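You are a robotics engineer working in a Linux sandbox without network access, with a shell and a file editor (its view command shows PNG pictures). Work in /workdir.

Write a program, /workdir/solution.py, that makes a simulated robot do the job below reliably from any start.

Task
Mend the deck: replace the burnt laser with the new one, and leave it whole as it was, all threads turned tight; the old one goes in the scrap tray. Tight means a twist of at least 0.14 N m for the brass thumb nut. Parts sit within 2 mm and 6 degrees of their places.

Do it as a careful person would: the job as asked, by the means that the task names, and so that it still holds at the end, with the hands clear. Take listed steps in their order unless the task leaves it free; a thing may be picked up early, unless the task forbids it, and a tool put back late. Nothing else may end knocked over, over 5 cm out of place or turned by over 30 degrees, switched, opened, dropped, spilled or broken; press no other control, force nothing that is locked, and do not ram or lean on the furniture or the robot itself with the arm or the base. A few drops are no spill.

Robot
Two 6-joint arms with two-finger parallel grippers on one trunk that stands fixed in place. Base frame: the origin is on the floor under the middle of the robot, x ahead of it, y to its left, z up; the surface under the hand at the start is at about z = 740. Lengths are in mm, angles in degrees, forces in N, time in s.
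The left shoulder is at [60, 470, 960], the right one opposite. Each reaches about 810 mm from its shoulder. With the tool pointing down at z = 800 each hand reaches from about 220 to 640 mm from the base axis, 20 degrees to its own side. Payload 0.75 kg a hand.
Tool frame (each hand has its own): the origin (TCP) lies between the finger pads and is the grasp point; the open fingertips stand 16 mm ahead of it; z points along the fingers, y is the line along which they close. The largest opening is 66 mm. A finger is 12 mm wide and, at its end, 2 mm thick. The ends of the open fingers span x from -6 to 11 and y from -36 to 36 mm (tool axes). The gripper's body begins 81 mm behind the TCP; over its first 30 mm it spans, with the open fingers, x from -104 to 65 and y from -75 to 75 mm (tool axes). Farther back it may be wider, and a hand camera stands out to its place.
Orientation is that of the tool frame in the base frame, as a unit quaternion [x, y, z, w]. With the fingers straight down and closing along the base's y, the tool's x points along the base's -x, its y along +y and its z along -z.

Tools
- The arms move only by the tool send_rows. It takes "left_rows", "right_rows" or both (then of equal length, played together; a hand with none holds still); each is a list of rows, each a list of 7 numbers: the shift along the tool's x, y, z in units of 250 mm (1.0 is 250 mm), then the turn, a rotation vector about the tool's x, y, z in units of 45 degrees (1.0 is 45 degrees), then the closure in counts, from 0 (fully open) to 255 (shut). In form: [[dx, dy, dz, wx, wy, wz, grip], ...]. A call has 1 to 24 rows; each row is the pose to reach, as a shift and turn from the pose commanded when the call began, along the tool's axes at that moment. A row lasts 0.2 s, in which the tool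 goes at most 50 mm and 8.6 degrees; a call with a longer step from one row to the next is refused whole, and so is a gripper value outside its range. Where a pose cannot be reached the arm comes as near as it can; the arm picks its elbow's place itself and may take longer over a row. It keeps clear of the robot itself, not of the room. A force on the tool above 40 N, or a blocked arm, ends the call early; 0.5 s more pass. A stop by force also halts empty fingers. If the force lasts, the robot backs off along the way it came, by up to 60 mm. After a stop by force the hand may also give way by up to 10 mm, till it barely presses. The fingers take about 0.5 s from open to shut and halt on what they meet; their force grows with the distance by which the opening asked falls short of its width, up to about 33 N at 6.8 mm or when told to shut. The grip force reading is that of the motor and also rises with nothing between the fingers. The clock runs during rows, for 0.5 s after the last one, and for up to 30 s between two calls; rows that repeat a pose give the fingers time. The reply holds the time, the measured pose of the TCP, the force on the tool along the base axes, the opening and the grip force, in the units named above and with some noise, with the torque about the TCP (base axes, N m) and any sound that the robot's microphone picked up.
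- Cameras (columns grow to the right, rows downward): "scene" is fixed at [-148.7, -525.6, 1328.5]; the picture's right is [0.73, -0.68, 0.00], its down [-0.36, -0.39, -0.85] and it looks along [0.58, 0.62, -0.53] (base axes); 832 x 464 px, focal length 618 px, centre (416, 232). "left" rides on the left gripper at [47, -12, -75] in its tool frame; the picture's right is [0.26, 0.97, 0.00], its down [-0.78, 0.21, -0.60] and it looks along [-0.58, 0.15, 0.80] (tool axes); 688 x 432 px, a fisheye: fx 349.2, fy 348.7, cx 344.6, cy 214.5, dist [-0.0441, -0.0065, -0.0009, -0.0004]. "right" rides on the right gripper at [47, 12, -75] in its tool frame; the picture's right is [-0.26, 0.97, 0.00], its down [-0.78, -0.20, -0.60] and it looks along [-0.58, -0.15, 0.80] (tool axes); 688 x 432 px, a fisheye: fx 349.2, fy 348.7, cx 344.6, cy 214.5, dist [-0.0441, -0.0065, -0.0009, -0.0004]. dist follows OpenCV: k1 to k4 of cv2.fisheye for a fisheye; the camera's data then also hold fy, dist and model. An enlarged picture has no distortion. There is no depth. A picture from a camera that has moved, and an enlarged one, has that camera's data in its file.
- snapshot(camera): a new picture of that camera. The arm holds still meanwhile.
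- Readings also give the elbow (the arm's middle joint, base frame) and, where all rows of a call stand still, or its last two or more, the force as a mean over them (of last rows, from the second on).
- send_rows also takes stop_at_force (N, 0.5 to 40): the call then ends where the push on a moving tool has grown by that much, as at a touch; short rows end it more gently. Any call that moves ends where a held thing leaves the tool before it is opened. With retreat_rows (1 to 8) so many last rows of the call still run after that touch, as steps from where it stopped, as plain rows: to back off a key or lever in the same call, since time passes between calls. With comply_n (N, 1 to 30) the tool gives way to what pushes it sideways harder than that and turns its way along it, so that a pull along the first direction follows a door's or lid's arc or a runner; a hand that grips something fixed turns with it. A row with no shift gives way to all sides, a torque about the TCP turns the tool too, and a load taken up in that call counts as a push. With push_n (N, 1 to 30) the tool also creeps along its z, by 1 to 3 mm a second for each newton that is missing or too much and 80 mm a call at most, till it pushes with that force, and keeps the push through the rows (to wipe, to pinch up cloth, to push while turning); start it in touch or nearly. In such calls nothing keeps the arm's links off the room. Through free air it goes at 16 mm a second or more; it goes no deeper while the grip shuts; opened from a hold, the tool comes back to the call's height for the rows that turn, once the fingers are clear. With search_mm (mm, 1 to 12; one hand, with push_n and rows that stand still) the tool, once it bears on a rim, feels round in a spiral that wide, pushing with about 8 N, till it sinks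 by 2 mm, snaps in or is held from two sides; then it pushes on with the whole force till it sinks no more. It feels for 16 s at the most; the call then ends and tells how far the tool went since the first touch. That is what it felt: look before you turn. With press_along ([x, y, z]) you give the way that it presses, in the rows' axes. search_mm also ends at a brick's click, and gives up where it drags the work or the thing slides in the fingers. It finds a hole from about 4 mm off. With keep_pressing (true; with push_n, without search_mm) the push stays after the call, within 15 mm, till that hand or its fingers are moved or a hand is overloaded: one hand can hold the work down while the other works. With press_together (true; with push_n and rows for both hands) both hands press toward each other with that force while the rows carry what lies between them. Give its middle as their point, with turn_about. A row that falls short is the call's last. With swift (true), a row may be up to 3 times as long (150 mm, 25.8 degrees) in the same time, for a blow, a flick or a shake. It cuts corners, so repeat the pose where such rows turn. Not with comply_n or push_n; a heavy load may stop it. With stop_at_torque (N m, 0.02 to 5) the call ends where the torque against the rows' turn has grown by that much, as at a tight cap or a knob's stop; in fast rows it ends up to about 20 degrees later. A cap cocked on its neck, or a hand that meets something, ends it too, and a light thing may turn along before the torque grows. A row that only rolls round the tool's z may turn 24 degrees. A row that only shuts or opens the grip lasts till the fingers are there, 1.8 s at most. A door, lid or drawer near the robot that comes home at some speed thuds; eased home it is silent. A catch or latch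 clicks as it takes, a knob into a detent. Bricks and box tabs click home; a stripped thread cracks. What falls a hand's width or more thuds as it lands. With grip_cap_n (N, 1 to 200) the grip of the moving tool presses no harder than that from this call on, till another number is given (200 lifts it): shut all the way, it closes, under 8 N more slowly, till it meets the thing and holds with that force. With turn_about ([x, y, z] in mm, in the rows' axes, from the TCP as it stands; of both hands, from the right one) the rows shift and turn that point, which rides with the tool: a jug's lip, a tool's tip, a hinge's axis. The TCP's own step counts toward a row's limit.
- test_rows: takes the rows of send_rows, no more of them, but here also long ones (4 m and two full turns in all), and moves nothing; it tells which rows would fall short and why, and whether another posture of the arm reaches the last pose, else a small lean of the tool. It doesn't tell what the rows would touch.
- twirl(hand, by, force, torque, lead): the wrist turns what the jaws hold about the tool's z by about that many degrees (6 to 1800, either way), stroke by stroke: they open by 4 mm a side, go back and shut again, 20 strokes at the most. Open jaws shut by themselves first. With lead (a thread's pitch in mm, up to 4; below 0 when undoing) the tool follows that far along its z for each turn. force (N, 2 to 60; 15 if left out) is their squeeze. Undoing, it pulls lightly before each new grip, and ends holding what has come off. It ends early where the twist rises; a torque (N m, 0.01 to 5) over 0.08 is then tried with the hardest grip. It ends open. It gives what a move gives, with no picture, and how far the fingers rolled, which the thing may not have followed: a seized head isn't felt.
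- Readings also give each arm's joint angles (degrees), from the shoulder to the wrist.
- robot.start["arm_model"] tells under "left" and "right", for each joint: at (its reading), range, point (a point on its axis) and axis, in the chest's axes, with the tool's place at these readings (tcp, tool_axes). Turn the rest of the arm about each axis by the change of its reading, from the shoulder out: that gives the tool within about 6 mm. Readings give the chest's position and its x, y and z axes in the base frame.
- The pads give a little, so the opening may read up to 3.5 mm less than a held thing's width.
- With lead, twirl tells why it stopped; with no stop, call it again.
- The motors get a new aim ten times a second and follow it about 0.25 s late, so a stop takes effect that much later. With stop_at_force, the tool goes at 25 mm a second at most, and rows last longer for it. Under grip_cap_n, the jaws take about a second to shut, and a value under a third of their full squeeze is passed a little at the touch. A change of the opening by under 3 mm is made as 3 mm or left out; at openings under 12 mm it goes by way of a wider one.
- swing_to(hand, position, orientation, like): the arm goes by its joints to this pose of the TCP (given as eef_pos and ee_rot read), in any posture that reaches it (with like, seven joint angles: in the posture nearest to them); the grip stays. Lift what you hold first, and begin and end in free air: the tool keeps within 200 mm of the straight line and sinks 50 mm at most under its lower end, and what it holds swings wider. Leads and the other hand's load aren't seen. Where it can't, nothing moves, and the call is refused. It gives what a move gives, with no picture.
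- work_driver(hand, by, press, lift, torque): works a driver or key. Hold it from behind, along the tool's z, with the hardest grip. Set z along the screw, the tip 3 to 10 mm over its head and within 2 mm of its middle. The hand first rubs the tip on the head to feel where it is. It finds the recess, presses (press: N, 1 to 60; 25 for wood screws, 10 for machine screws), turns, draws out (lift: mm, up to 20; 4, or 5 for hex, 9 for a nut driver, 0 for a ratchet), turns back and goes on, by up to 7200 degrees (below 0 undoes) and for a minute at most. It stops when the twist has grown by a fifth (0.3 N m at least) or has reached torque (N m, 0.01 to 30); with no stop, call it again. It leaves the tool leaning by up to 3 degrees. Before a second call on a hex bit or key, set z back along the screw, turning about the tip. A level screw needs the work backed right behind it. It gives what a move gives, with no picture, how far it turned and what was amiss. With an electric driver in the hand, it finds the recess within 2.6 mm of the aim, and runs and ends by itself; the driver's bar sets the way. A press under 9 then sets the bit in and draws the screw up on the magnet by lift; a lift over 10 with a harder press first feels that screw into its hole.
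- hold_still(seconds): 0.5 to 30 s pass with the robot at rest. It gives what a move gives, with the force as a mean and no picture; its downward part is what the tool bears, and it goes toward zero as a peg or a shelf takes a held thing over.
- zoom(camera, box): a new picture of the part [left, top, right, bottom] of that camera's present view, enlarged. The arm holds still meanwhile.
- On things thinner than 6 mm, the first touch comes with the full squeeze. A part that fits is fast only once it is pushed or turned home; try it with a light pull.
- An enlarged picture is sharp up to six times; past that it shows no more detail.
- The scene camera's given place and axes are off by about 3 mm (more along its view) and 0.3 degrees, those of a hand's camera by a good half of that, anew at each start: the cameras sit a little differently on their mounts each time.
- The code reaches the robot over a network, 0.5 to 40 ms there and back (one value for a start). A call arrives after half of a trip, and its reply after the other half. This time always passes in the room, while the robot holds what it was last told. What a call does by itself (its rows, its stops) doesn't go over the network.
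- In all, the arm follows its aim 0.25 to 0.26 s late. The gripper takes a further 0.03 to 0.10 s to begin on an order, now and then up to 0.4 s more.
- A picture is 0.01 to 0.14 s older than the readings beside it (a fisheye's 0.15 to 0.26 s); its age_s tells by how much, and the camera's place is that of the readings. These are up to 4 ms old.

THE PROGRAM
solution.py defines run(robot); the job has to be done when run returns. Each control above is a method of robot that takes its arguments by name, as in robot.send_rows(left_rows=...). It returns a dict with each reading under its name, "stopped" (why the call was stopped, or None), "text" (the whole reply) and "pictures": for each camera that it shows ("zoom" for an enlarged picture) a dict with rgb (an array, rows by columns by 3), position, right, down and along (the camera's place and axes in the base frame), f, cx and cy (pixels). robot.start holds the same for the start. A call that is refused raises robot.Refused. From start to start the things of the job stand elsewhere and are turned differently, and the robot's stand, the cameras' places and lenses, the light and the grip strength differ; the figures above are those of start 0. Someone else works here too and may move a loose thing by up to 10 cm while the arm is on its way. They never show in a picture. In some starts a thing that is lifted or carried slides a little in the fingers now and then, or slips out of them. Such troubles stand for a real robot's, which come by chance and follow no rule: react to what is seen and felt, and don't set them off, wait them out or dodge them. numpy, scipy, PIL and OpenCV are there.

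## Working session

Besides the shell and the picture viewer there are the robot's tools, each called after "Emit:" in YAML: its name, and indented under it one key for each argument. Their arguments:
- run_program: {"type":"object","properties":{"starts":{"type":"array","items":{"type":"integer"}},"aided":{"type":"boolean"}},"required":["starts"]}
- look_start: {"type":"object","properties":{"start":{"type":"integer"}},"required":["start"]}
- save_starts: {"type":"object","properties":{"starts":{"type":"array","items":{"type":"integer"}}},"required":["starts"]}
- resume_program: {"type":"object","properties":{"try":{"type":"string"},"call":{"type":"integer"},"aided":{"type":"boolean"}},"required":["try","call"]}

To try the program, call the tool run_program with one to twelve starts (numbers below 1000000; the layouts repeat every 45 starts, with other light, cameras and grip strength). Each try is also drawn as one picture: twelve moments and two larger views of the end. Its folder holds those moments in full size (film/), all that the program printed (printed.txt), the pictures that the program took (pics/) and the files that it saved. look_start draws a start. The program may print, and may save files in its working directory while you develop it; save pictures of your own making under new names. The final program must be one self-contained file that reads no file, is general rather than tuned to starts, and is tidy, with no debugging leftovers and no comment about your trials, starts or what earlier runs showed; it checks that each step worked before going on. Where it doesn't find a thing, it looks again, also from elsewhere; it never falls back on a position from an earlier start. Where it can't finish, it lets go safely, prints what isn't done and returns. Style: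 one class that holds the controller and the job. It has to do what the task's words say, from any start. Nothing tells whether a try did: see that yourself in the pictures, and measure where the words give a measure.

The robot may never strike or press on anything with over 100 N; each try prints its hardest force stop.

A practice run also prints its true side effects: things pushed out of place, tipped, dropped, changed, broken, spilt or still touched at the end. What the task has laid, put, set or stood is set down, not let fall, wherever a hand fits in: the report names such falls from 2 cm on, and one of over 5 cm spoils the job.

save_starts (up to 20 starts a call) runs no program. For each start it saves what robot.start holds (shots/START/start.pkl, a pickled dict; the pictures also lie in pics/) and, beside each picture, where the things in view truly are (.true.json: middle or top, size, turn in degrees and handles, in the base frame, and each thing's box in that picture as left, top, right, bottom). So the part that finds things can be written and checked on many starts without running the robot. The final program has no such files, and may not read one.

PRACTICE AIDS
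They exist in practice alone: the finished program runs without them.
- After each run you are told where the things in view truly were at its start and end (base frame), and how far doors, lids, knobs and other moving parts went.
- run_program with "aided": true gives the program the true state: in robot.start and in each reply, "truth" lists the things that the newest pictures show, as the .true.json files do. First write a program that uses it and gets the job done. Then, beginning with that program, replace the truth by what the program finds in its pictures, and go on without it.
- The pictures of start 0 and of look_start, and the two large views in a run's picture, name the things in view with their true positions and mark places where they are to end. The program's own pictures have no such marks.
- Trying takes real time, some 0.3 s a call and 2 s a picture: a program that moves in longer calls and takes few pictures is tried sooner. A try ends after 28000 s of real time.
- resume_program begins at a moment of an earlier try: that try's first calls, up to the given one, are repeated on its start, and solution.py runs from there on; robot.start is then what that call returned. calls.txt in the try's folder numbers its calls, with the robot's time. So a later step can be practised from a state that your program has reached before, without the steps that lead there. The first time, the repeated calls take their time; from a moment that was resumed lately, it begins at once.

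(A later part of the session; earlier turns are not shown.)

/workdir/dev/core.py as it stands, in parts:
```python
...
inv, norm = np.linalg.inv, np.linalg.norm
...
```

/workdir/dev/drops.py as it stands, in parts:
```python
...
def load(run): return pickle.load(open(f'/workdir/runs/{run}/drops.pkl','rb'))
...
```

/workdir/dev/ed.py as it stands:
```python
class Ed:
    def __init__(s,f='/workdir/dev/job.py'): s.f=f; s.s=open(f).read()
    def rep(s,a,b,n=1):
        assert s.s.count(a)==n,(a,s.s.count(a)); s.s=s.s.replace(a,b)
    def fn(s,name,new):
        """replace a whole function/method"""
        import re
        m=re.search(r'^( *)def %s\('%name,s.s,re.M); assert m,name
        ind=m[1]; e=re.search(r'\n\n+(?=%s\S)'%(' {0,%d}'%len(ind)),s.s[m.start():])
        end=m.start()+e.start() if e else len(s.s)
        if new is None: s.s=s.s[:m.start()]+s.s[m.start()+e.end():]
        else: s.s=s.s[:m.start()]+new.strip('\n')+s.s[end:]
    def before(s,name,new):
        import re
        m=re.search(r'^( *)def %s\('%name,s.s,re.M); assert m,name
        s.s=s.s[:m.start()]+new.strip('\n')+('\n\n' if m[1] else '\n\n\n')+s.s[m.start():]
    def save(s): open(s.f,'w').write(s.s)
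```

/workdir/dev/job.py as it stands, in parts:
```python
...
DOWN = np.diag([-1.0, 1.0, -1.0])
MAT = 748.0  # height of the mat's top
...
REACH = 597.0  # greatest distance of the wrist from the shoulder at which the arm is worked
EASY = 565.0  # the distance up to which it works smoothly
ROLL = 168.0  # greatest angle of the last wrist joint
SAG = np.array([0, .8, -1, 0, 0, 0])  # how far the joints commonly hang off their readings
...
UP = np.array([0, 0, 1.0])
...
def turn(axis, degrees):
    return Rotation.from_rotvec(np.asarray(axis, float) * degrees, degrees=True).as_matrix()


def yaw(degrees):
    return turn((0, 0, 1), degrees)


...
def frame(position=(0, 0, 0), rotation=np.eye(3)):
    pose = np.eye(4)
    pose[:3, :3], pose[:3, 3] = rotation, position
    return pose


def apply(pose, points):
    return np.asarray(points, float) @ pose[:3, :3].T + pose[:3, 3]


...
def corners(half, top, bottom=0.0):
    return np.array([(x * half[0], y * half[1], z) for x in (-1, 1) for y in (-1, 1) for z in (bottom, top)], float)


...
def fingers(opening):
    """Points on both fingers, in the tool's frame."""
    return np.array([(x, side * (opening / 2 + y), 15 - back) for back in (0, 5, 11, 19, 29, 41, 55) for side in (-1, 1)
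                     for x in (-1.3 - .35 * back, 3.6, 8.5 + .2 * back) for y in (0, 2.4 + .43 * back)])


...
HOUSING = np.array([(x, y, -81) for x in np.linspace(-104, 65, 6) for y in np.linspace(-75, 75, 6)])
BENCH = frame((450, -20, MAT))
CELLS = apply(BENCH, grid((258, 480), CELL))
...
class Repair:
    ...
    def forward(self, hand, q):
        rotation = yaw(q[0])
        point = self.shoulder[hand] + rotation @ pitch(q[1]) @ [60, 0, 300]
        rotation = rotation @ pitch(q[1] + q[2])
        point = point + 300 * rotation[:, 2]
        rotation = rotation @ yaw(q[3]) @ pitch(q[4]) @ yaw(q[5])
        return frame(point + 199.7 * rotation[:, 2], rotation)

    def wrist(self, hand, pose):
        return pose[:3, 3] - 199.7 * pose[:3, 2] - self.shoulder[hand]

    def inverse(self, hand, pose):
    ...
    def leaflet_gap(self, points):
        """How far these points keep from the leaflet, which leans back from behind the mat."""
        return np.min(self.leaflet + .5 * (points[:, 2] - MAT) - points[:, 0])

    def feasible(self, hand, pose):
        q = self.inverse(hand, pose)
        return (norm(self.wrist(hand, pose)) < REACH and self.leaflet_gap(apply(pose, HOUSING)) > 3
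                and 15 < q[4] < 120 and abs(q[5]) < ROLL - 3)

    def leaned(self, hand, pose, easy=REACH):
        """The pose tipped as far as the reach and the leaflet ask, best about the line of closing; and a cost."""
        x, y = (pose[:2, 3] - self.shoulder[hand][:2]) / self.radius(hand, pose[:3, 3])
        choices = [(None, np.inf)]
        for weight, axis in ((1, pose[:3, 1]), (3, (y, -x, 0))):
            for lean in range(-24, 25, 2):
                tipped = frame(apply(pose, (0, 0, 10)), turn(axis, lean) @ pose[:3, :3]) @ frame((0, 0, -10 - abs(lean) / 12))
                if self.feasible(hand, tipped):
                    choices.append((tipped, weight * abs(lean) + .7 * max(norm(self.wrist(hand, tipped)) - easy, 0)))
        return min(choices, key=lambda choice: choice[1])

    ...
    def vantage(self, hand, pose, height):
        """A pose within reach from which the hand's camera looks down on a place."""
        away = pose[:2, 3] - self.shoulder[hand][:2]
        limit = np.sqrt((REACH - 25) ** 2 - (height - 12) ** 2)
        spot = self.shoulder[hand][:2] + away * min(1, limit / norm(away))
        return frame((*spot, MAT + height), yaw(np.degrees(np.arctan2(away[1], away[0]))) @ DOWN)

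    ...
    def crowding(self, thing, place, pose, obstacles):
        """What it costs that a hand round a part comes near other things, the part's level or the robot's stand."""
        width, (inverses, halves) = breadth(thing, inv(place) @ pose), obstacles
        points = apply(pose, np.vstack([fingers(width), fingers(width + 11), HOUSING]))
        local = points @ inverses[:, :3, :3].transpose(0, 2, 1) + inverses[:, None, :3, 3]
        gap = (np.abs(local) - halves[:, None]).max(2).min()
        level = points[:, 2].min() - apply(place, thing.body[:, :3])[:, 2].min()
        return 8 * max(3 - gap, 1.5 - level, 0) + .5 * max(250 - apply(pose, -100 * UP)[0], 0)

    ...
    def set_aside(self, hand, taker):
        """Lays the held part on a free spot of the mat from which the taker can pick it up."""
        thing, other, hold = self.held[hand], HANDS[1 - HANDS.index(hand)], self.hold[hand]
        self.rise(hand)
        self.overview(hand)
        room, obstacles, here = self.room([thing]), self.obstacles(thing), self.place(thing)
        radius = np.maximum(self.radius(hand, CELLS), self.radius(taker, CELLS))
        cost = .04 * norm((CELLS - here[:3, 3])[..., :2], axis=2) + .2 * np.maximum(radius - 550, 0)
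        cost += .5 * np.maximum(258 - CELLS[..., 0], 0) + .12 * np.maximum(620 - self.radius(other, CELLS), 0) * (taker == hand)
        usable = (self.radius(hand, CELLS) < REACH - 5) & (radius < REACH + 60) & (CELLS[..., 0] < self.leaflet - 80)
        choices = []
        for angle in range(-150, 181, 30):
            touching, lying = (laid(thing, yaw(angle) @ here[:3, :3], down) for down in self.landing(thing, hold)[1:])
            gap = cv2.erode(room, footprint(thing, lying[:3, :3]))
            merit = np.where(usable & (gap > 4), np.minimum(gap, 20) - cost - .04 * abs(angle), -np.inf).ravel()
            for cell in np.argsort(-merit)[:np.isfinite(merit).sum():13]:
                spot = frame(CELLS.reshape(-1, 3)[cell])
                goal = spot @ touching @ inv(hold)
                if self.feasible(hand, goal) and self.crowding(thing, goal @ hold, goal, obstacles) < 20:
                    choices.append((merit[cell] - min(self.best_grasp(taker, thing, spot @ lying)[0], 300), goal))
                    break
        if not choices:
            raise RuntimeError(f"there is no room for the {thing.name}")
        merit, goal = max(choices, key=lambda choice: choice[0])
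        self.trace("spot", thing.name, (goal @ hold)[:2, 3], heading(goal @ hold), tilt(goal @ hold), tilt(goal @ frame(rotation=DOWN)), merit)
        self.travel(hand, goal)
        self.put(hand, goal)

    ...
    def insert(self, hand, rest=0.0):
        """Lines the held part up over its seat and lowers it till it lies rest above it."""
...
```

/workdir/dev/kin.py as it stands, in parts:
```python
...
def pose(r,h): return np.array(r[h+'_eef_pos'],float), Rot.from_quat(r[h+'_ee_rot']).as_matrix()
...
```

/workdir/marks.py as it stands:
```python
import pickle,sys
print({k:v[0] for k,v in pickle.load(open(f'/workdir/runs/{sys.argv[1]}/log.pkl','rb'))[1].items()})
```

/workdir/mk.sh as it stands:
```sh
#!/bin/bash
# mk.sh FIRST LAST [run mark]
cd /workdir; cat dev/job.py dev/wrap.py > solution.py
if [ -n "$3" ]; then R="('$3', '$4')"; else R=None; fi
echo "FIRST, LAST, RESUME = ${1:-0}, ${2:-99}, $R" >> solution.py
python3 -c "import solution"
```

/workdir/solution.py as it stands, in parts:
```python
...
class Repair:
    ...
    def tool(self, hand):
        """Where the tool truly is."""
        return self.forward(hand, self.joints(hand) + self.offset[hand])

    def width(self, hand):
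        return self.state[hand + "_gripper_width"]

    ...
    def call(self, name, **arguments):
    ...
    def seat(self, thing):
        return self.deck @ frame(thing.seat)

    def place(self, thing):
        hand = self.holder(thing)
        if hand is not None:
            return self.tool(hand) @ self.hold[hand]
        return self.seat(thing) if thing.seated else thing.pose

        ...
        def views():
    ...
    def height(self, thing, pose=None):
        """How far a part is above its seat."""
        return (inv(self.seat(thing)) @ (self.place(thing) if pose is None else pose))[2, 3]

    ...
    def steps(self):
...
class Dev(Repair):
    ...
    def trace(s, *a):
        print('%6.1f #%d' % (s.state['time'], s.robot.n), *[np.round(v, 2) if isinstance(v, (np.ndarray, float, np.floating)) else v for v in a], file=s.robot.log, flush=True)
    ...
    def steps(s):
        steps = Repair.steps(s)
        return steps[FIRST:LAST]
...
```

```bash
cd /workdir && python3 - <<'E'
import sys; sys.path.insert(0,'dev')
from ed import Ed
e=Ed()
e.rep('''BENCH = frame(''','''BULK = np.array([(0, 0, -170, 72), (0, -22, -81, 36), (0, 22, -81, 36), (0, -20, 0, 10), (0, 20, 0, 10)])  # as balls
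BENCH = frame(''')
e.rep('''ROLL = 168.0''','''STAND = 182.0  # the robot keeps the bulk of a low hand beyond this x, clear of its own stand
ROLL = 168.0''')
e.fn('feasible','''
    def feasible(self, hand, pose):
        q = self.inverse(hand, pose)
        bulk = apply(self.forward(hand, q - self.offset[hand]), BULK[:, :3])[:, 0] - BULK[:, 3]
        return (norm(self.wrist(hand, pose)) < REACH and 15 < q[4] < 120 and abs(q[5]) < ROLL - 3
                and self.leaflet_gap(apply(pose, HOUSING)) > 3 and bulk.min() > STAND)
''')
e.rep('''"""The pose tipped as far as the reach and the leaflet ask, best about the line of closing; and a cost."""''',
'''"""The pose tipped as far as it must be to be feasible, best about the line of closing; and a cost."""''')
e.rep('''((1, pose[:3, 1]), (3, (y, -x, 0)))''','''((1, pose[:3, 1]), (3, (y, -x, 0)), (4, (0, 1, 0)))''')
e.rep('''"""What it costs that a hand round a part comes near other things, the part's level or the robot's stand."""''',
'''"""What it costs that a hand round a part comes near other things or near what the part lies on."""''')
e.rep(''' + .5 * max(250 - apply(pose, -100 * UP)[0], 0)''','')
e.rep('''cost += .5 * np.maximum(258 - CELLS[..., 0], 0) + ''','''cost += .15 * np.maximum(300 - CELLS[..., 0], 0)
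        cost += ''')
e.rep('''        spot = self.shoulder[hand][:2] + away * min(1, limit / norm(away))
        return frame((*spot, MAT + height), yaw(''','''        x, y = self.shoulder[hand][:2] + away * min(1, limit / norm(away))
        return frame((max(x, STAND + 35), y, MAT + height), yaw(''')
e.save()
E
./mk.sh 8 9 043_start69 "install clip"; grep -n "CELLS\[\.\.\., 0\]" dev/job.py
```

```text
1187:        cost += .15 * np.maximum(300 - CELLS[..., 0], 0)
1189:        usable = (self.radius(hand, CELLS) < REACH - 5) & (radius < REACH + 60) & (CELLS[..., 0] < self.leaflet - 80)
```

Emit:
resume_program:
  try: "043_start69"
  call: 286
  aided: true

```text
start 69: the program ran to its end; ended at 577 s after 144 calls; force stops 0; side effects: none; picture: runs/046_start69/film.png
truly, at the start (base frame, mm): new laser middle [408.0, -196.0, 760.0], turned -179.0 degrees; clamp bridge middle [365.0, 10.0, 798.0], turned -90.0 degrees; laser clip middle [365.0, -26.0, 782.0], turned -90.0 degrees; brass thumb nut middle [365.0, 80.0, 808.0], turned -90.0 degrees; brass thumb nut middle [365.0, -60.0, 808.0], turned -90.0 degrees; burnt laser middle [365.0, -16.0, 776.0], turned -90.0 degrees; scrap tray top [380.0, 225.0, 752.0], turned -90.0 degrees; scrap tray middle [380.0, 225.0, 759.0], turned -90.0 degrees; drive deck chassis middle [365.0, 10.0, 779.0], turned -90.0 degrees; blue job tray middle [325.0, 10.0, 767.0], turned -90.0 degrees; leaflet middle [580.0, 10.0, 873.0], turned -90.0 degrees
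truly, at the end (base frame, mm): new laser middle [361.0, -13.0, 776.0], turned -89.0 degrees; clamp bridge middle [270.0, 204.0, 756.0], turned -89.0 degrees; laser clip middle [362.0, -24.0, 782.0], turned 91.0 degrees; brass thumb nut middle [318.0, 132.0, 755.0], turned 17.0 degrees; brass thumb nut middle [339.0, -119.0, 755.0], turned 24.0 degrees; burnt laser middle [380.0, 225.0, 760.0], turned -89.0 degrees; scrap tray top [380.0, 225.0, 752.0], turned -90.0 degrees; scrap tray middle [380.0, 225.0, 759.0], turned -90.0 degrees; white parts box inner wall middle [272.0, -700.0, 741.0], turned to 0.0 degrees (shut 90.0, open 0.0); white parts box wall top middle [272.0, -725.0, 741.0], turned to -0.0 degrees (shut 90.0, open 0.0); white parts box left front ear middle [381.0, -748.0, 741.0], turned to -0.0 degrees (shut 90.0, open 0.0); white parts box front wall middle [272.0, -751.0, 741.0], turned to -0.0 degrees (shut 90.0, open 0.0)
truly, parts that move: white parts box inner wall turns from 90 (shut) to 0 (open) degrees: 0 at the start, 0 to 0 on the way, 0 at the end; white parts box wall top turns from 90 (shut) to 0 (open) degrees: -0 at the start, -0 to -0 on the way, -0 at the end; white parts box left front ear turns from 90 (shut) to 0 (open) degrees: -0 at the start, -0 to -0 on the way, -0 at the end; white parts box front wall turns from 90 (shut) to 0 (open) degrees: -0 at the start, -0 to -0 on the way, -0 at the end
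372 s: the clip is not where it was
444 s: the right arm fell short of its goal
The deck is mended.
```

```bash
cd /workdir && cut -c1-200 runs/046_start69/trace.txt
```

```text
 365.0 #286 ===== install clip
 365.0 #286 grasp clip [(0, 'right', np.float64(0.0))]
 368.7 #290 see clip 0.88 [ 2.17 -0.22  0.54] [-0.2  -0.32  0.18]
 371.5 #293 see clip 0.0 [-5.99  8.11  0.06] [-0.   -0.    0.06]
 371.5 #293 !!!!! recover [('new laser', [361.0, -14.0, 776.0], -89.0, 0), ('clamp bridge', [270.0, 204.0, 756.0], -89.0, 0), ('laser clip', [226.0, -51.0, 755.0], -109.0, 0), ('brass thumb nut', [318
 388.5 #305 examine clip [ 269.16 -115.43  763.  ] 0.13 [245.11 -85.27 781.08] 23.35
 421.3 #318 examine clip [229.5 -55.  768. ] 0.75 [229.24 -45.25 756.03] 4.88
 421.3 #318 grasp clip [(55, 'left', np.float64(20.0)), (40, 'right', np.float64(22.0))]
 439.2 #321 see clip 0.84 [-0.26 -0.76 -1.3 ] [-0.07  0.14 -0.93]
 441.9 #324 see clip 0.82 [ 0.12 -0.19 -0.36] [-0.19 -0.6   0.21]
   #325 send_rows ["right hand out of reach, approached as far as the arm can: row 3 (row 3: the arm would meet the robot's body; short by 5.0 mm and 0.0 degrees)"]
 443.8 #326 !!!!! recover [('new laser', [361.0, -14.0, 776.0], -89.0, 0), ('clamp bridge', [270.0, 204.0, 756.0], -89.0, 0), ('laser clip', [226.0, -51.0, 755.0], -109.0, 0), ('brass thumb nut', [318
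 460.1 #339 examine clip [228.68 -45.94 763.  ] 0.73 [229.27 -45.13 755.14] 2.77
 460.1 #339 grasp clip [(61, 'left', np.float64(20.0)), (58, 'right', np.float64(20.0))]
 481.7 #342 see clip 0.86 [-0.45  0.84 -0.1 ] [ 0.79 -0.07  0.05]
 484.4 #345 see clip 0.86 [ 0.35  0.4  -0.41] [ 0.45 -0.35 -0.01]
 487.5 #348 settle 2 [-0.05 -0.75 -0.91 -0.05  0.11 -0.36]
 488.6 #349 clasp clip 12.8
 490.9 #352 see clip 0.76 [-0.07 -0.41  0.29] [1.26 0.38 0.09]
 493.4 #355 spot clip [ 300. -179.] -139.22 0.0 19.43 9.7
 499.3 #358 put clip [-1.37 -0.43  0.82 -0.01 -0.1   0.22]
 502.8 #362 see clip 0.87 [-0.01 -0.37  0.79] [ 0.08 -0.31  0.32]
 502.8 #362 grasp clip [(13, 'right', np.float64(0.0))]
 508.3 #366 see clip 0.86 [-0.06 -0.05  0.71] [ 0.58  0.29 -0.02]
 511.2 #369 see clip 0.87 [-0.13 -0.47 -0.8 ] [-0.1  -0.01  0.08]
 513.5 #371 settle 1 [ 0.09 -0.23 -0.35 -0.11  0.05 -0.24]
 515.1 #372 clasp clip 57.5
 517.4 #375 see clip 0.8 [-0.52  0.16  1.26] [ 0.09  0.18 -0.29]
 520.0 #378 spot clip [ 303. -185.] -109.32 0.0 0.29 15.52
 525.1 #381 put clip [-0.78 -0.67 -0.47 -0.1   0.21 -0.23]
 528.5 #385 see clip 0.86 [ 0.11  0.22 -0.42] [ 0.14 -0.12  0.55]
 528.5 #385 grasp clip [(17, 'right', np.float64(0.0))]
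 536.9 #390 see clip 0.81 [-0.22 -0.17  0.84] [-0.13 -0.13  0.01]
 539.8 #393 see clip 0.83 [ 0.48 -0.18 -0.91] [-0.75  0.19 -0.05]
 542.7 #396 settle 2 [ 0.4  -0.1   0.61 -0.17 -0.17  0.07]
 544.3 #397 clasp clip 57.4
 546.6 #400 see clip 0.77 [ 0.09 -0.72  1.12] [-0.44  0.19 -0.27]
 552.7 #404 see clip 0.78 [ 0.07  0.22 -0.  ] [ 0.94 -0.11  0.18]
 552.7 #405 deck right 8 0.73 [ 0.25 -0.25 -0.08] [-0.01 -0.07  0.07]
 552.7 #405     est [363.82  15.92] 1.07 true ([361.0, 11.0], 1.0) [-1.04  0.37 -0.69  3.2  -0.31 -0.67]
 556.3 #408 deck right 8 0.68 [ 0.06 -0.16 -0.13] [-0.01 -0.05  0.03]
 556.3 #408     est [363.79  15.86] 1.1 true ([361.0, 11.0], 1.0) [-1.05  0.39 -0.74  3.25 -0.25 -0.69]
 556.3 #409 see clip 0.71 [ 0.01 -0.02 -0.02] [ 0.22 -0.16 -0.06]
 559.2 #413 settle 4 [ 0.39  0.08 -0.27 -0.    0.46 -0.01]
 560.3 #415 deck right 8 0.67 [-0.25  0.34 -0.  ] [ 0.04  0.05 -0.13]
 560.3 #415     est [363.71  15.86] 1.07 true ([361.0, 11.0], 1.0) [-1.06  0.35 -0.69  3.19 -0.27 -0.78]
 560.3 #416 see clip 0.71 [-0.01 -0.05  0.04] [ 0.09 -0.13 -0.11]
 560.3 #416 hover [-0.11 -0.01 -0.85 -0.22  0.64  0.13]
 562.2 #418 arc [ 0.01  0.83 -4.24 -0.05  0.51 -0.01]
 564.3 #420 down clip [-0.33  0.09 -0.94  0.11  0.34  0.15]
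 566.2 #421 push 19 0.25 , 0.0, 0.0005], [0.0, 1.0, 0.0003], [-0.0005, -0.0003, 1.0]]
   #422 send_rows ['heard: snap']
 568.1 #422 push 24 -0.04 6], [0.0, 1.0, 0.0004], [-0.0006, -0.0004, 1.0]]
heard: snap
 572.2 #427 deck right 8 0.69 [0.56 0.55 0.01] [-0.04  0.07  0.18]
 572.2 #427     est [364.05  16.25] 1.14 true ([361.0, 12.0], 1.0) [-1.03  0.21 -0.4   3.16 -0.48 -0.63]
 572.2 #428 see clip 0.77 [-0.02 -0.06 -0.38] [-0.36 -0.24 -0.07]
 572.2 #428 ===== empty_hands
 572.2 #428 ===== withdraw
```

```bash
cd /workdir && python3 - <<'E'
import sys,pickle,numpy as np
sys.path.insert(0,'dev')
from job import *
data=pickle.load(open('runs/045_start69/guard.pkl','rb'))
B=np.vstack([fingers(44),[(x,y,-81) for x in(-20,20) for y in (-75,75)],(60,0,-81),(-104,0,-100)])
import collections
rows=collections.defaultdict(dict)
for z,a,lx,ly,x,t in data:
    if z>45: continue
    R=turn((0,1,0),ly)@turn((1,0,0),lx)@yaw(a)@DOWN
    P=B@R.T+[0,0,MAT+z]
    lim=180-np.min(P[P[:,2]<855,0])
    rows[z,a][lx,ly]=round(lim-x-3)
for a in rows: print(a,list(rows[a].values()))
print(list(rows[10,0]))
E
```

```text
(10, -45) [8, 17, 2, 11, 9, 8, 20, 8, 20]
(10, 0) [7, 28, 24, 10, -4, 7, 1, 1, 1]
(10, 45) [8, 11, 2, 11, 9, 14, 8, 14, 8]
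(10, 70) [6, 21, 6, 7, 7, 6, 6, 6, 6]
(10, 90) [4, 25, 8, 12, 5, 4, 4, 4, 4]
(10, 135) [8, 17, 3, 6, -5, 8, 21, 2, -15]
(10, 180) [-2, 2, 1, 10, 7, -2, -2, 69, 69]
(25, -45) [20, 5, 2, 5, 9, 20, 1, 8, 1]
(25, 0) [37, -5, 8, 4, 8, 37, 37, 37, 7]
(25, 45) [20, -1, 2, 5, 9, 1, 20, -5, 8]
(25, 70) [30, 3, 6, 7, 7, 30, 30, 30, 6]
(25, 90) [34, 5, 8, 6, 5, 34, 34, 4, 4]
(25, 135) [20, 6, 3, 6, 9, 20, 2, 8, -9]
(25, 180) [-2, 2, 1, 4, 91, -2, -2, -2, -2]
(45, -45) [7, 5, 8, 5, 1, 1, 7, 20, 7]
(45, 0) [2, 1, 2, 4, -3, -4, -4, -3, -3]
(45, 45) [1, 5, 8, 5, 1, 7, 1, 7, 20]
(45, 70) [5, 9, 6, 7, -1, 5, 5, 5, 17]
(45, 90) [7, 5, 8, 6, 7, 7, 7, 7, 7]
(45, 135) [8, 6, 9, 6, 2, 2, 8, 20, 33]
(45, 180) [4, 2, 1, 4, -2, -2, -2, -2, -2]
[(0, 0), (0, 10), (0, 20), (0, 32), (0, -10), (10, 0), (-10, 0), (25, 0), (-25, 0)]
```

```bash
cd /workdir && python3 - <<'E'
import sys; sys.path.insert(0,'dev')
from ed import Ed
e=Ed()
e.rep('''BULK = np.array([(0, 0, -170, 72), (0, -22, -81, 36), (0, 22, -81, 36), (0, -20, 0, 10), (0, 20, 0, 10)])  # as balls
''','''BULK = np.vstack([fingers(44), corners((20, 75), -81, -81), (60, 0, -81), (-104, 0, -100)])
''')
e.rep('''STAND = 182.0  # the robot keeps the bulk of a low hand beyond this x, clear of its own stand''','''STAND = (183.0, 858.0)  # the robot's stand, which the arms keep clear of, reaches to this x and z''')
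e.rep('''        bulk = apply(self.forward(hand, q - self.offset[hand]), BULK[:, :3])[:, 0] - BULK[:, 3]
''','''        bulk = apply(self.forward(hand, q - self.offset[hand]), BULK)[:, ::2]
''')
e.rep("bulk.min() > STAND)","(bulk > STAND).any(1).all())")
e.rep("max(x, STAND + 35)","max(x, STAND[0] + 35)")
e.save()
E
cat dev/e17.py; python3 marks.py 043_start67;python3 marks.py 043_start71; python3 marks.py 043_start73
```

```text
def TRUTH(d, name):
    t = d.robot.r.snapshot(camera='scene')['truth']; d.robot.n += 1
    return [(x['centre'], x['yaw'], x.get('tilt')) for x in t if 'centre' in x and name.split()[-1] in x['name'] and x['centre'][2] < 785 and ('burnt' not in x['name'])]
def body(thing, pose): return apply(pose, corners(thing.half, thing.top))
def shoot(d, hand, thing): d.zoom(hand, apply(thing.pose, corners(np.add(thing.half, 12), thing.top + 8, -8)), 8); return d.robot.n
def quarter(d, hand, thing, a, b):
    P = thing.pose; c = apply(P, (0, 0, thing.top / 2)); u = P[:3, 0].copy(); u[2] = 0; u /= norm(u)
    base = np.c_[np.cross(u, (0, 0, -1)), u, (0, 0, -1)]
    R = turn(u, a) @ base
    G = frame(c + [0, 0, 2], R) @ frame((-2.5, 0, -15))
    d.grip[hand] = 255 * max(0, 1 - (2 * thing.half[0] + 16) / 66)
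    d.travel(hand, frame(c, base)); n0 = shoot(d, hand, thing)
    d.glide(hand, G @ frame((0, 0, -40)), 15); n1 = shoot(d, hand, thing)
    d.glide(hand, G, 5, ease=True); d.settle(hand, G, 1.1, 1.5, 1.5, tries=6); n2 = shoot(d, hand, thing)
    print('at', d.joints(hand), d.miss(hand, G), d.state[hand + '_ft_force'])
    d.jaws(hand, 0); print('width', d.width(hand))
    hold = inv(d.tool(hand)) @ P
    d.glide(hand, raised(d.tool(hand), 25), 5)
    Q = frame(c, turn(u, b - a) @ P[:3, :3]) @ frame((0, 0, -thing.top / 2))
    Q = raised(Q, MAT - body(thing, Q)[:, 2].min())
    d.glide(hand, raised(Q, 20) @ inv(hold), 15); thing.pose = d.tool(hand) @ hold; n3 = shoot(d, hand, thing)
    d.glide(hand, raised(Q, -2) @ inv(hold), 4)
    print('down', d.joints(hand), d.miss(hand, Q @ inv(hold)), d.state[hand + '_ft_force'], TRUTH(d, thing.name))
    d.jaws(hand, 2 * thing.half[0] + 10)
    d.glide(hand, d.tool(hand) @ frame((0, 0, -30)), 6)
    Q = frame(c, turn(u, 90 * np.sign(b - a)) @ P[:3, :3]) @ frame((0, 0, -thing.top / 2))
    thing.pose = raised(Q, MAT - body(thing, Q)[:, 2].min()); n4 = shoot(d, hand, thing)
    print('pics', n0, n1, n2, n3, n4, TRUTH(d, thing.name), apply(thing.pose, (0, 0, thing.top / 2)))
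def MAIN(d):
    hand = 'right'
    for thing, spot in PLAN(d):
        d.fetch(thing, hand)
        S = frame((*spot, MAT))
        if thing.round: d.hold[hand] = d.hold[hand] @ frame(rotation=yaw(-heading(d.grasp(thing) @ d.hold[hand])))
        d.travel(hand, S @ inv(d.hold[hand])); d.put(hand, S @ inv(d.hold[hand]))
        for k in range(4): quarter(d, hand, thing, -43, 32)
        d.rise(hand)
{'survey': 0, 'draw_near': 22, 'take_off right nut': 35, 'take_off left nut': 102, 'take_off bridge': 171, 'take_off clip': 193, 'scrap': 218, 'install new laser': 270, 'install clip': 313, 'install bridge': 363, 'fasten right nut': 409, 'fasten left nut': 529, 'put_back': 640, 'empty_hands': 657, 'withdraw': 657}
{'survey': 0, 'draw_near': 22, 'take_off right nut': 37, 'take_off left nut': 100, 'take_off bridge': 170, 'take_off clip': 195, 'scrap': 217, 'install new laser': 242, 'install clip': 291, 'recover 299': 299, 'install bridge': 388, 'fasten right nut': 423, 'fasten left nut': 545, 'put_back': 664, 'empty_hands': 680, 'withdraw': 680}
{'survey': 0, 'draw_near': 22, 'take_off right nut': 22, 'take_off left nut': 85, 'take_off bridge': 161, 'take_off clip': 184, 'scrap': 206, 'recover 221': 221, 'install new laser': 281, 'install clip': 334, 'install bridge': 380, 'recover 394': 394, 'fasten right nut': 444, 'fasten left nut': 537, 'put_back': 650, 'empty_hands': 650, 'withdraw': 650}
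```

```bash
cd /workdir && cat > dev/inject.py <<'E'
_rows, _examine = Dev.rows, Dev.examine
RNG = []
def rows(s, hand, steps, aim, opening=None, **o):
    if not RNG: RNG.append(np.random.default_rng(SEED + int(abs(sum(s.robot.start['left_eef_pos'])) * 10)))
    thing, rng = s.held[hand], RNG[0]
    if thing is not None and opening is None and not o and len(steps) >= 3 and s.aim[hand] is not None and len(RNG) <= MOST:
        if rng.random() < RATE * len(steps) * WEIGHT.get(thing.name.split()[-1], 1):
            k = rng.integers(1, len(steps)); P = s.tool(hand) @ frame(steps[k - 1][:3], turn(steps[k - 1][3:], 1)) @ s.hold[hand]
            if P[2, 3] - MAT > 12 and (thing.seat is None or norm((P - s.seat(thing))[:2, 3]) > 6 or s.height(thing, P) > thing.entry + 2):
                RNG.append(0)
                R = [[*np.divide(x[:3], 250), *np.divide(x[3:], 45), 255] for x in steps[:k]]
                R.append(R[-1][:6] + [255 * max(0, 1 - (s.width(hand) + 8) / 66)])
                s.state = s.robot.send_rows(**{hand + '_rows': np.array(R).tolist()})
                s.trace('INJECT', thing.name, (s.place(thing) - s.deck)[:3, 3])
                s.aim[hand] = None
                s.call('send_rows', **{hand + '_rows': [[0] * 6 + [255]]})
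                raise RuntimeError('injected')
    _rows(s, hand, steps, aim, opening, **o)
def examine(s, thing, point):
    pose = _examine(s, thing, point)
    s.trace('    truth', [(x['centre'], x['yaw'], x.get('tilt')) for x in s.robot.last.get('truth') or [] if 'centre' in x and x['name'].endswith(thing.name.split()[-1] if 'laser' not in thing.name else thing.name)], 'deck', s.deck[:2, 3])
    s.views[-1]['examine'] = (thing.name, point, pose)
    return pose
Dev.rows, Dev.examine = rows, examine
E
cat > inj.sh <<'E'
#!/bin/bash
# inj.sh SEED RATE MOST WEIGHT
cd /workdir; cat dev/inject.py >> solution.py; echo "SEED, RATE, MOST, WEIGHT = $1, $2, $3, ${4:-{\}}" >> solution.py; python3 -c "import solution"; tail -1 solution.py
E
chmod +x inj.sh; ./mk.sh 0 99; ./inj.sh 1 .007 2
```

```text
SEED, RATE, MOST, WEIGHT = 1, .007, 2, {}
```

Emit:
run_program:
  starts: [32,33,34,35,37,38,40,42]
  aided: true

```text
start 32: the program ran to its end; ended at 766 s after 600 calls; force stops 0; side effects: none; picture: runs/047_start32/film.png
truly, at the start (base frame, mm): new laser middle [290.0, -214.0, 756.0], turned -118.0 degrees; clamp bridge middle [365.0, -90.0, 798.0], turned -90.0 degrees; laser clip middle [365.0, -126.0, 782.0], turned -90.0 degrees; brass thumb nut middle [365.0, -20.0, 808.0], turned -90.0 degrees; brass thumb nut middle [365.0, -160.0, 808.0], turned -90.0 degrees; burnt laser middle [365.0, -116.0, 776.0], turned -90.0 degrees; scrap tray top [344.0, 70.0, 752.0], turned 105.0 degrees; scrap tray middle [344.0, 70.0, 759.0], turned 105.0 degrees; leaflet middle [580.0, -90.0, 873.0], turned -90.0 degrees; drive deck chassis middle [365.0, -90.0, 779.0], turned -90.0 degrees; blue job tray middle [325.0, -90.0, 767.0], turned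 -90.0 degrees
truly, at the end (base frame, mm): new laser middle [368.0, -118.0, 776.0], turned -91.0 degrees; clamp bridge middle [369.0, -92.0, 798.0], turned -91.0 degrees; laser clip middle [368.0, -128.0, 782.0], turned -91.0 degrees; brass thumb nut middle [370.0, -22.0, 808.0], turned -9.0 degrees; brass thumb nut middle [368.0, -162.0, 808.0], turned -64.0 degrees; burnt laser middle [345.0, 70.0, 760.0], turned -91.0 degrees; scrap tray top [344.0, 70.0, 752.0], turned 105.0 degrees; drive deck chassis middle [369.0, -92.0, 779.0], turned -91.0 degrees; blue job tray middle [325.0, -90.0, 767.0], turned -90.0 degrees; scrap tray middle [344.0, 70.0, 759.0], turned 105.0 degrees; leaflet middle [580.0, -90.0, 873.0], turned -90.0 degrees
444 s: the right nut slipped from the right hand
The deck is mended.

start 33: the program ran to its end; ended at 903 s after 690 calls; force stops 0; side effects: none; picture: runs/047_start33/film.png
truly, at the start (base frame, mm): new laser middle [419.0, -315.0, 756.0], turned 136.0 degrees; clamp bridge middle [365.0, -90.0, 798.0], turned -90.0 degrees; laser clip middle [365.0, -126.0, 782.0], turned -90.0 degrees; brass thumb nut middle [365.0, -20.0, 808.0], turned -90.0 degrees; brass thumb nut middle [365.0, -160.0, 808.0], turned -90.0 degrees; burnt laser middle [365.0, -116.0, 776.0], turned -90.0 degrees; scrap tray top [380.0, 125.0, 752.0], turned -90.0 degrees; drive deck chassis middle [365.0, -90.0, 779.0], turned -90.0 degrees; scrap tray middle [380.0, 125.0, 759.0], turned -90.0 degrees; blue job tray middle [325.0, -90.0, 767.0], turned -90.0 degrees; leaflet middle [580.0, -90.0, 873.0], turned -90.0 degrees
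truly, at the end (base frame, mm): new laser middle [363.0, -116.0, 776.0], turned -90.0 degrees; clamp bridge middle [363.0, -91.0, 798.0], turned -90.0 degrees; laser clip middle [363.0, -126.0, 782.0], turned 90.0 degrees; brass thumb nut middle [363.0, -20.0, 808.0], turned -3.0 degrees; brass thumb nut middle [363.0, -160.0, 808.0], turned -15.0 degrees; burnt laser middle [382.0, 123.0, 760.0], turned -89.0 degrees; scrap tray top [380.0, 125.0, 752.0], turned -90.0 degrees; scrap tray middle [380.0, 125.0, 759.0], turned -90.0 degrees; drive deck chassis middle [363.0, -90.0, 779.0], turned -90.0 degrees; blue job tray middle [325.0, -90.0, 767.0], turned -90.0 degrees; leaflet middle [580.0, -90.0, 873.0], turned -90.0 degrees
truly, parts that move: white parts box inner wall turns from 90 (shut) to 0 (open) degrees: 0 at the start, 0 to 0 on the way, 0 at the end
248 s: the bridge slipped from the right hand
321 s: the clip slipped from the right hand
The deck is mended.

start 34: the program ran to its end; ended at 776 s after 630 calls; force stops 0; side effects: none; picture: runs/047_start34/film.png
truly, at the start (base frame, mm): new laser middle [353.0, -256.0, 756.0], turned 153.0 degrees; clamp bridge middle [365.0, -90.0, 798.0], turned -90.0 degrees; laser clip middle [365.0, -126.0, 782.0], turned -90.0 degrees; brass thumb nut middle [365.0, -20.0, 808.0], turned -90.0 degrees; brass thumb nut middle [365.0, -160.0, 808.0], turned -90.0 degrees; burnt laser middle [365.0, -116.0, 776.0], turned -90.0 degrees; scrap tray top [379.0, 79.0, 752.0], turned 139.0 degrees; scrap tray middle [379.0, 79.0, 759.0], turned 139.0 degrees; drive deck chassis middle [365.0, -90.0, 779.0], turned -90.0 degrees; blue job tray middle [325.0, -90.0, 767.0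], turned -90.0 degrees; leaflet middle [580.0, -90.0, 873.0], turned -90.0 degrees
truly, at the end (base frame, mm): new laser middle [362.0, -116.0, 776.0], turned -90.0 degrees; clamp bridge middle [363.0, -91.0, 798.0], turned -90.0 degrees; laser clip middle [363.0, -127.0, 782.0], turned -90.0 degrees; brass thumb nut middle [363.0, -21.0, 808.0], turned -6.0 degrees; brass thumb nut middle [363.0, -161.0, 808.0], turned -18.0 degrees; burnt laser middle [379.0, 77.0, 760.0], turned -91.0 degrees; scrap tray top [379.0, 79.0, 752.0], turned 139.0 degrees; drive deck chassis middle [363.0, -91.0, 779.0], turned -90.0 degrees; blue job tray middle [325.0, -90.0, 767.0], turned -90.0 degrees; scrap tray middle [379.0, 79.0, 759.0], turned 139.0 degrees; leaflet middle [580.0, -90.0, 873.0], turned -90.0 degrees
The deck is mended.

start 35: the program ran to its end; ended at 882 s after 668 calls; force stops 0; side effects: none; picture: runs/047_start35/film.png
truly, at the start (base frame, mm): new laser middle [351.0, -273.0, 756.0], turned 20.0 degrees; clamp bridge middle [365.0, -40.0, 798.0], turned -90.0 degrees; laser clip middle [365.0, -76.0, 782.0], turned -90.0 degrees; brass thumb nut middle [365.0, 30.0, 808.0], turned -90.0 degrees; brass thumb nut middle [365.0, -110.0, 808.0], turned -90.0 degrees; burnt laser middle [365.0, -66.0, 776.0], turned -90.0 degrees; scrap tray top [369.0, 128.0, 752.0], turned 31.0 degrees; scrap tray middle [369.0, 128.0, 759.0], turned 31.0 degrees; drive deck chassis middle [365.0, -40.0, 779.0], turned -90.0 degrees; blue job tray middle [325.0, -40.0, 767.0], turned -90.0 degrees; leaflet middle [583.0, -61.0, 873.0], turned -90.0 degrees
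truly, at the end (base frame, mm): new laser middle [361.0, -62.0, 776.0], turned -89.0 degrees; clamp bridge middle [361.0, -36.0, 798.0], turned -89.0 degrees; laser clip middle [361.0, -72.0, 783.0], turned -89.0 degrees; brass thumb nut middle [359.0, 34.0, 808.0], turned -11.0 degrees; brass thumb nut middle [362.0, -106.0, 808.0], turned -20.0 degrees; burnt laser middle [371.0, 127.0, 760.0], turned -89.0 degrees; scrap tray top [369.0, 128.0, 752.0], turned 31.0 degrees; scrap tray middle [369.0, 128.0, 759.0], turned 31.0 degrees; white parts box inner wall middle [272.0, -750.0, 741.0], turned to 0.0 degrees (shut 90.0, open 0.0); drive deck chassis middle [360.0, -36.0, 779.0], turned -89.0 degrees; blue job tray middle [325.0, -40.0, 767.0], turned -90.0 degrees
truly, parts that move: white parts box inner wall turns from 90 (shut) to 0 (open) degrees: 0 at the start, 0 to 0 on the way, 0 at the end; white parts box wall top turns from 90 (shut) to 0 (open) degrees: -0 at the start, -0 to -0 on the way, -0 at the end
347 s: the new laser slipped from the right hand
567 s: the right nut slipped from the right hand
803 s: the left nut is not between the fingers
The deck is mended.

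start 37: the program ran to its end; ended at 816 s after 644 calls; force stops 0; side effects: none; picture: runs/047_start37/film.png
truly, at the start (base frame, mm): new laser middle [506.0, -392.0, 756.0], turned -91.0 degrees; clamp bridge middle [465.0, -140.0, 798.0], turned -90.0 degrees; laser clip middle [465.0, -176.0, 782.0], turned -90.0 degrees; brass thumb nut middle [465.0, -70.0, 808.0], turned -90.0 degrees; brass thumb nut middle [465.0, -210.0, 808.0], turned -90.0 degrees; burnt laser middle [465.0, -166.0, 776.0], turned -90.0 degrees; scrap tray top [480.0, 75.0, 752.0], turned -90.0 degrees; scrap tray middle [480.0, 75.0, 759.0], turned -90.0 degrees; blue job tray middle [425.0, -140.0, 767.0], turned -90.0 degrees; drive deck chassis middle [465.0, -140.0, 779.0], turned -90.0 degrees; leaflet middle [680.0, -140.0, 873.0], turned -90.0 degrees
truly, at the end (base frame, mm): new laser middle [462.0, -168.0, 776.0], turned -89.0 degrees; clamp bridge middle [462.0, -142.0, 798.0], turned -90.0 degrees; laser clip middle [462.0, -178.0, 782.0], turned -89.0 degrees; brass thumb nut middle [461.0, -72.0, 808.0], turned 0.0 degrees; brass thumb nut middle [463.0, -212.0, 808.0], turned -26.0 degrees; burnt laser middle [481.0, 75.0, 760.0], turned -88.0 degrees; scrap tray top [480.0, 75.0, 752.0], turned -90.0 degrees; drive deck chassis middle [462.0, -142.0, 779.0], turned -89.0 degrees; blue job tray middle [425.0, -140.0, 767.0], turned -90.0 degrees; scrap tray middle [480.0, 75.0, 759.0], turned -90.0 degrees
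455 s: the bridge slipped from the right hand
The deck is mended.

start 38: the program ran to its end; ended at 921 s after 697 calls; force stops 0; side effects: none; picture: runs/047_start38/film.png
truly, at the start (base frame, mm): new laser middle [314.0, -281.0, 756.0], turned -74.0 degrees; clamp bridge middle [365.0, -140.0, 798.0], turned -90.0 degrees; laser clip middle [365.0, -176.0, 782.0], turned -90.0 degrees; brass thumb nut middle [365.0, -70.0, 808.0], turned -90.0 degrees; brass thumb nut middle [365.0, -210.0, 808.0], turned -90.0 degrees; burnt laser middle [365.0, -166.0, 776.0], turned -90.0 degrees; scrap tray top [380.0, 75.0, 752.0], turned -90.0 degrees; scrap tray middle [380.0, 75.0, 759.0], turned -90.0 degrees; drive deck chassis middle [365.0, -140.0, 779.0], turned -90.0 degrees; blue job tray middle [325.0, -140.0, 767.0], turned -90.0 degrees; leaflet middle [580.0, -140.0, 873.0], turned -90.0 degrees
truly, at the end (base frame, mm): new laser middle [359.0, -171.0, 776.0], turned -87.0 degrees; clamp bridge middle [358.0, -145.0, 798.0], turned -87.0 degrees; laser clip middle [360.0, -181.0, 782.0], turned -87.0 degrees; brass thumb nut middle [354.0, -75.0, 808.0], turned -7.0 degrees; brass thumb nut middle [361.0, -215.0, 808.0], turned -10.0 degrees; burnt laser middle [380.0, 74.0, 760.0], turned -90.0 degrees; scrap tray top [380.0, 75.0, 752.0], turned -90.0 degrees; drive deck chassis middle [358.0, -145.0, 779.0], turned -87.0 degrees; blue job tray middle [325.0, -140.0, 767.0], turned -90.0 degrees; leaflet middle [580.0, -140.0, 873.0], turned -90.0 degrees; scrap tray middle [380.0, 75.0, 759.0], turned -90.0 degrees
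333 s: the burnt laser slipped from the left hand
434 s: the new laser slipped from the right hand
The deck is mended.

start 40: the program ran to its end; ended at 845 s after 669 calls; force stops 0; side effects: none; picture: runs/047_start40/film.png
truly, at the start (base frame, mm): new laser middle [404.0, -219.0, 756.0], turned 94.0 degrees; clamp bridge middle [465.0, -90.0, 798.0], turned -90.0 degrees; laser clip middle [465.0, -126.0, 782.0], turned -90.0 degrees; brass thumb nut middle [465.0, -20.0, 808.0], turned -90.0 degrees; brass thumb nut middle [465.0, -160.0, 808.0], turned -90.0 degrees; burnt laser middle [465.0, -116.0, 776.0], turned -90.0 degrees; scrap tray top [480.0, 125.0, 752.0], turned -90.0 degrees; scrap tray middle [480.0, 125.0, 759.0], turned -90.0 degrees; blue job tray middle [425.0, -90.0, 767.0], turned -90.0 degrees; drive deck chassis middle [465.0, -90.0, 779.0], turned -90.0 degrees; leaflet middle [680.0, -90.0, 873.0], turned -90.0 degrees
truly, at the end (base frame, mm): new laser middle [462.0, -116.0, 776.0], turned -90.0 degrees; clamp bridge middle [464.0, -90.0, 798.0], turned -90.0 degrees; laser clip middle [463.0, -126.0, 782.0], turned -90.0 degrees; brass thumb nut middle [463.0, -20.0, 808.0], turned 100.0 degrees; brass thumb nut middle [463.0, -160.0, 808.0], turned 0.0 degrees; burnt laser middle [478.0, 125.0, 760.0], turned -88.0 degrees; scrap tray top [480.0, 125.0, 752.0], turned -90.0 degrees; scrap tray middle [480.0, 125.0, 759.0], turned -90.0 degrees; blue job tray middle [425.0, -90.0, 767.0], turned -90.0 degrees; drive deck chassis middle [463.0, -90.0, 779.0], turned -90.0 degrees
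10 s: the deck is not where it was
638 s: the left nut slipped from the left hand
The deck is mended.

start 42: the program ran to its end; ended at 919 s after 721 calls; force stops 0; side effects: none; picture: runs/047_start42/film.png
truly, at the start (base frame, mm): new laser middle [419.0, -133.0, 762.0], turned 130.0 degrees; clamp bridge middle [365.0, 10.0, 798.0], turned -90.0 degrees; laser clip middle [365.0, -26.0, 782.0], turned -90.0 degrees; brass thumb nut middle [365.0, 80.0, 808.0], turned -90.0 degrees; brass thumb nut middle [365.0, -60.0, 808.0], turned -90.0 degrees; burnt laser middle [365.0, -16.0, 776.0], turned -90.0 degrees; scrap tray top [337.0, 171.0, 752.0], turned 85.0 degrees; scrap tray middle [337.0, 171.0, 759.0], turned 85.0 degrees; drive deck chassis middle [365.0, 10.0, 779.0], turned -90.0 degrees; blue job tray middle [325.0, 10.0, 767.0], turned -90.0 degrees; leaflet middle [580.0, 10.0, 873.0], turned -90.0 degrees
truly, at the end (base frame, mm): new laser middle [362.0, -19.0, 776.0], turned -90.0 degrees; clamp bridge middle [363.0, 6.0, 798.0], turned -90.0 degrees; laser clip middle [362.0, -29.0, 782.0], turned -90.0 degrees; brass thumb nut middle [363.0, 77.0, 808.0], turned -17.0 degrees; brass thumb nut middle [362.0, -63.0, 808.0], turned -28.0 degrees; burnt laser middle [342.0, 171.0, 760.0], turned -89.0 degrees; scrap tray top [341.0, 172.0, 752.0], turned 85.0 degrees; scrap tray middle [341.0, 172.0, 759.0], turned 85.0 degrees; white parts box inner wall middle [272.0, -700.0, 741.0], turned to 0.0 degrees (shut 90.0, open 0.0); white parts box wall top middle [272.0, -725.0, 741.0], turned to -0.0 degrees (shut 90.0, open 0.0); white parts box left front ear middle [381.0, -749.0, 741.0], turned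 to -0.0 degrees (shut 90.0, open 0.0); white parts box front wall middle [272.0, -751.0, 741.0], turned to -0.0 degrees (shut 90.0, open 0.0)
truly, parts that move: white parts box inner wall turns from 90 (shut) to 0 (open) degrees: 0 at the start, 0 to 0 on the way, 0 at the end; white parts box wall top turns from 90 (shut) to 0 (open) degrees: -0 at the start, -0 to -0 on the way, -0 at the end; white parts box left front ear turns from 90 (shut) to 0 (open) degrees: -0 at the start, -0 to -0 on the way, -0 at the end; white parts box front wall turns from 90 (shut) to 0 (open) degrees: -0 at the start, -0 to -0 on the way, -0 at the end
339 s: the new laser slipped from the right hand
486 s: the bridge slipped from the left hand
The deck is mended.
```

```bash
cd /workdir; cat > rv.sh <<'E'
#!/bin/bash
for d in /workdir/runs/$1_start${2:-*}; do echo "== $(basename $d)"; grep -h "INJECT\|left the tool\|examine\|truth\|out of reach" $d/trace.txt | sed "s/\.0\b//g; s/; the commanded.*//; s/'//g; s/  */ /g" | cut -c1-${3:-170}; done
E
chmod +x rv.sh; ./rv.sh 047
```

```text
== 047_start32
 443.4 #365 INJECT right nut [ -10.93 -141.94 28.33]
 464.5 #380 examine right nut [ 349.51 -234.64 763. ] 0.7 [ 349.26 -235.48 753.68] 4.8
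 464.5 #380 truth [([310, -273, 755], 25, 0), ([350, -236, 755], 17, 0)] deck [360.03 -93.05]
== 047_start33
 247.4 #173 INJECT bridge [ -61.26 -234.85 81.5 ]
 265.9 #188 examine bridge [ 300.26 -329.62 763. ] 0.72 [ 301.86 -327.53 755.93] 4.66
 265.9 #188 truth [([304, -324, 756], -172, 0)] deck [361.57 -94.47]
 319.9 #222 INJECT clip [ -0.09 -34.71 38.08]
 340.2 #237 examine clip [ 361.34 -129.14 763. ] 0.64 [ 362.33 -130.79 782.66] 2.55
 340.2 #237 truth [([363, -129, 783], -89, 0)] deck [361.32 -94.24]
== 047_start34
== 047_start35
 345.6 #244 INJECT new laser [ 2.46 -28.75 55.63]
 365.5 #259 examine new laser [366.8 -68.44 763. ] 0.8 [364.58 -67.91 779.93] 10.77
 365.5 #259 truth [([363, -68, 780], -88, 12)] deck [364.26 -39.42]
 565.8 #427 INJECT right nut [ -18.22 -128.05 13.27]
 586.4 #442 examine right nut [ 348.7 -166.04 763. ] 0.71 [ 347.89 -166.71 754.14] 6.86
 586.4 #442 truth [([302, 188, 755], 20, 0), ([345, -166, 755], 20, 0)] deck [366.62 -38.11]
== 047_start37
 453.7 #370 INJECT bridge [ -4.46 -19.15 86.15]
 472.7 #384 examine bridge [ 443.35 -173.01 763. ] 0.77 [ 435.77 -170.21 797.24] 20.05
 472.7 #384 truth [([433, -173, 798], -73, 19)] deck [ 447.49 -155.43]
== 047_start38
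 331.8 #249 INJECT burnt laser [ 13.31 212.32 59.09]
 355.5 #265 examine burnt laser [377.69 69.94 763. ] 0.79 [380.42 68.45 760.23] 0.73
 355.5 #265 truth [([382, 75, 760], -90, 0)] deck [ 365.3 -143.69]
 432.7 #310 INJECT new laser [ 1.5 -26.47 39.43]
 452.7 #325 examine new laser [ 366.34 -170.54 763. ] 0.78 [ 364.68 -169.37 776.21] 1.13
 452.7 #325 truth [([364, -168, 776], -91, 0)] deck [ 365.29 -143.51]
== 047_start40
 #516 send_rows [stopped in row 5 (left hand): the held thing left the tool
 654.7 #530 examine left nut [391.36 77.77 763. ] 0.68 [389.03 78.77 753.8 ] 4.09
 654.7 #530 truth [([387, 70, 754], 1, 0), ([403, -125, 808], 0, 0)] deck [408.21 -45.48]
== 047_start42
 #247 send_rows [stopped in row 4 (right hand): the held thing left the tool
 357.1 #260 examine new laser [ 417.27 -131.33 763. ] 0.79 [ 419.42 -129.74 760.91] 13.1
 357.1 #260 truth [([418, -132, 762], 127, 14)] deck [363.91 12.8 ]
 #368 send_rows [stopped in row 5 (left hand): the held thing left the tool
 506.8 #382 examine bridge [259.05 128.43 763. ] 0.73 [263.15 125.77 755.64] 0
 506.8 #382 truth [([264, 119, 756], -90, 0)] deck [364.91 13.54]
```

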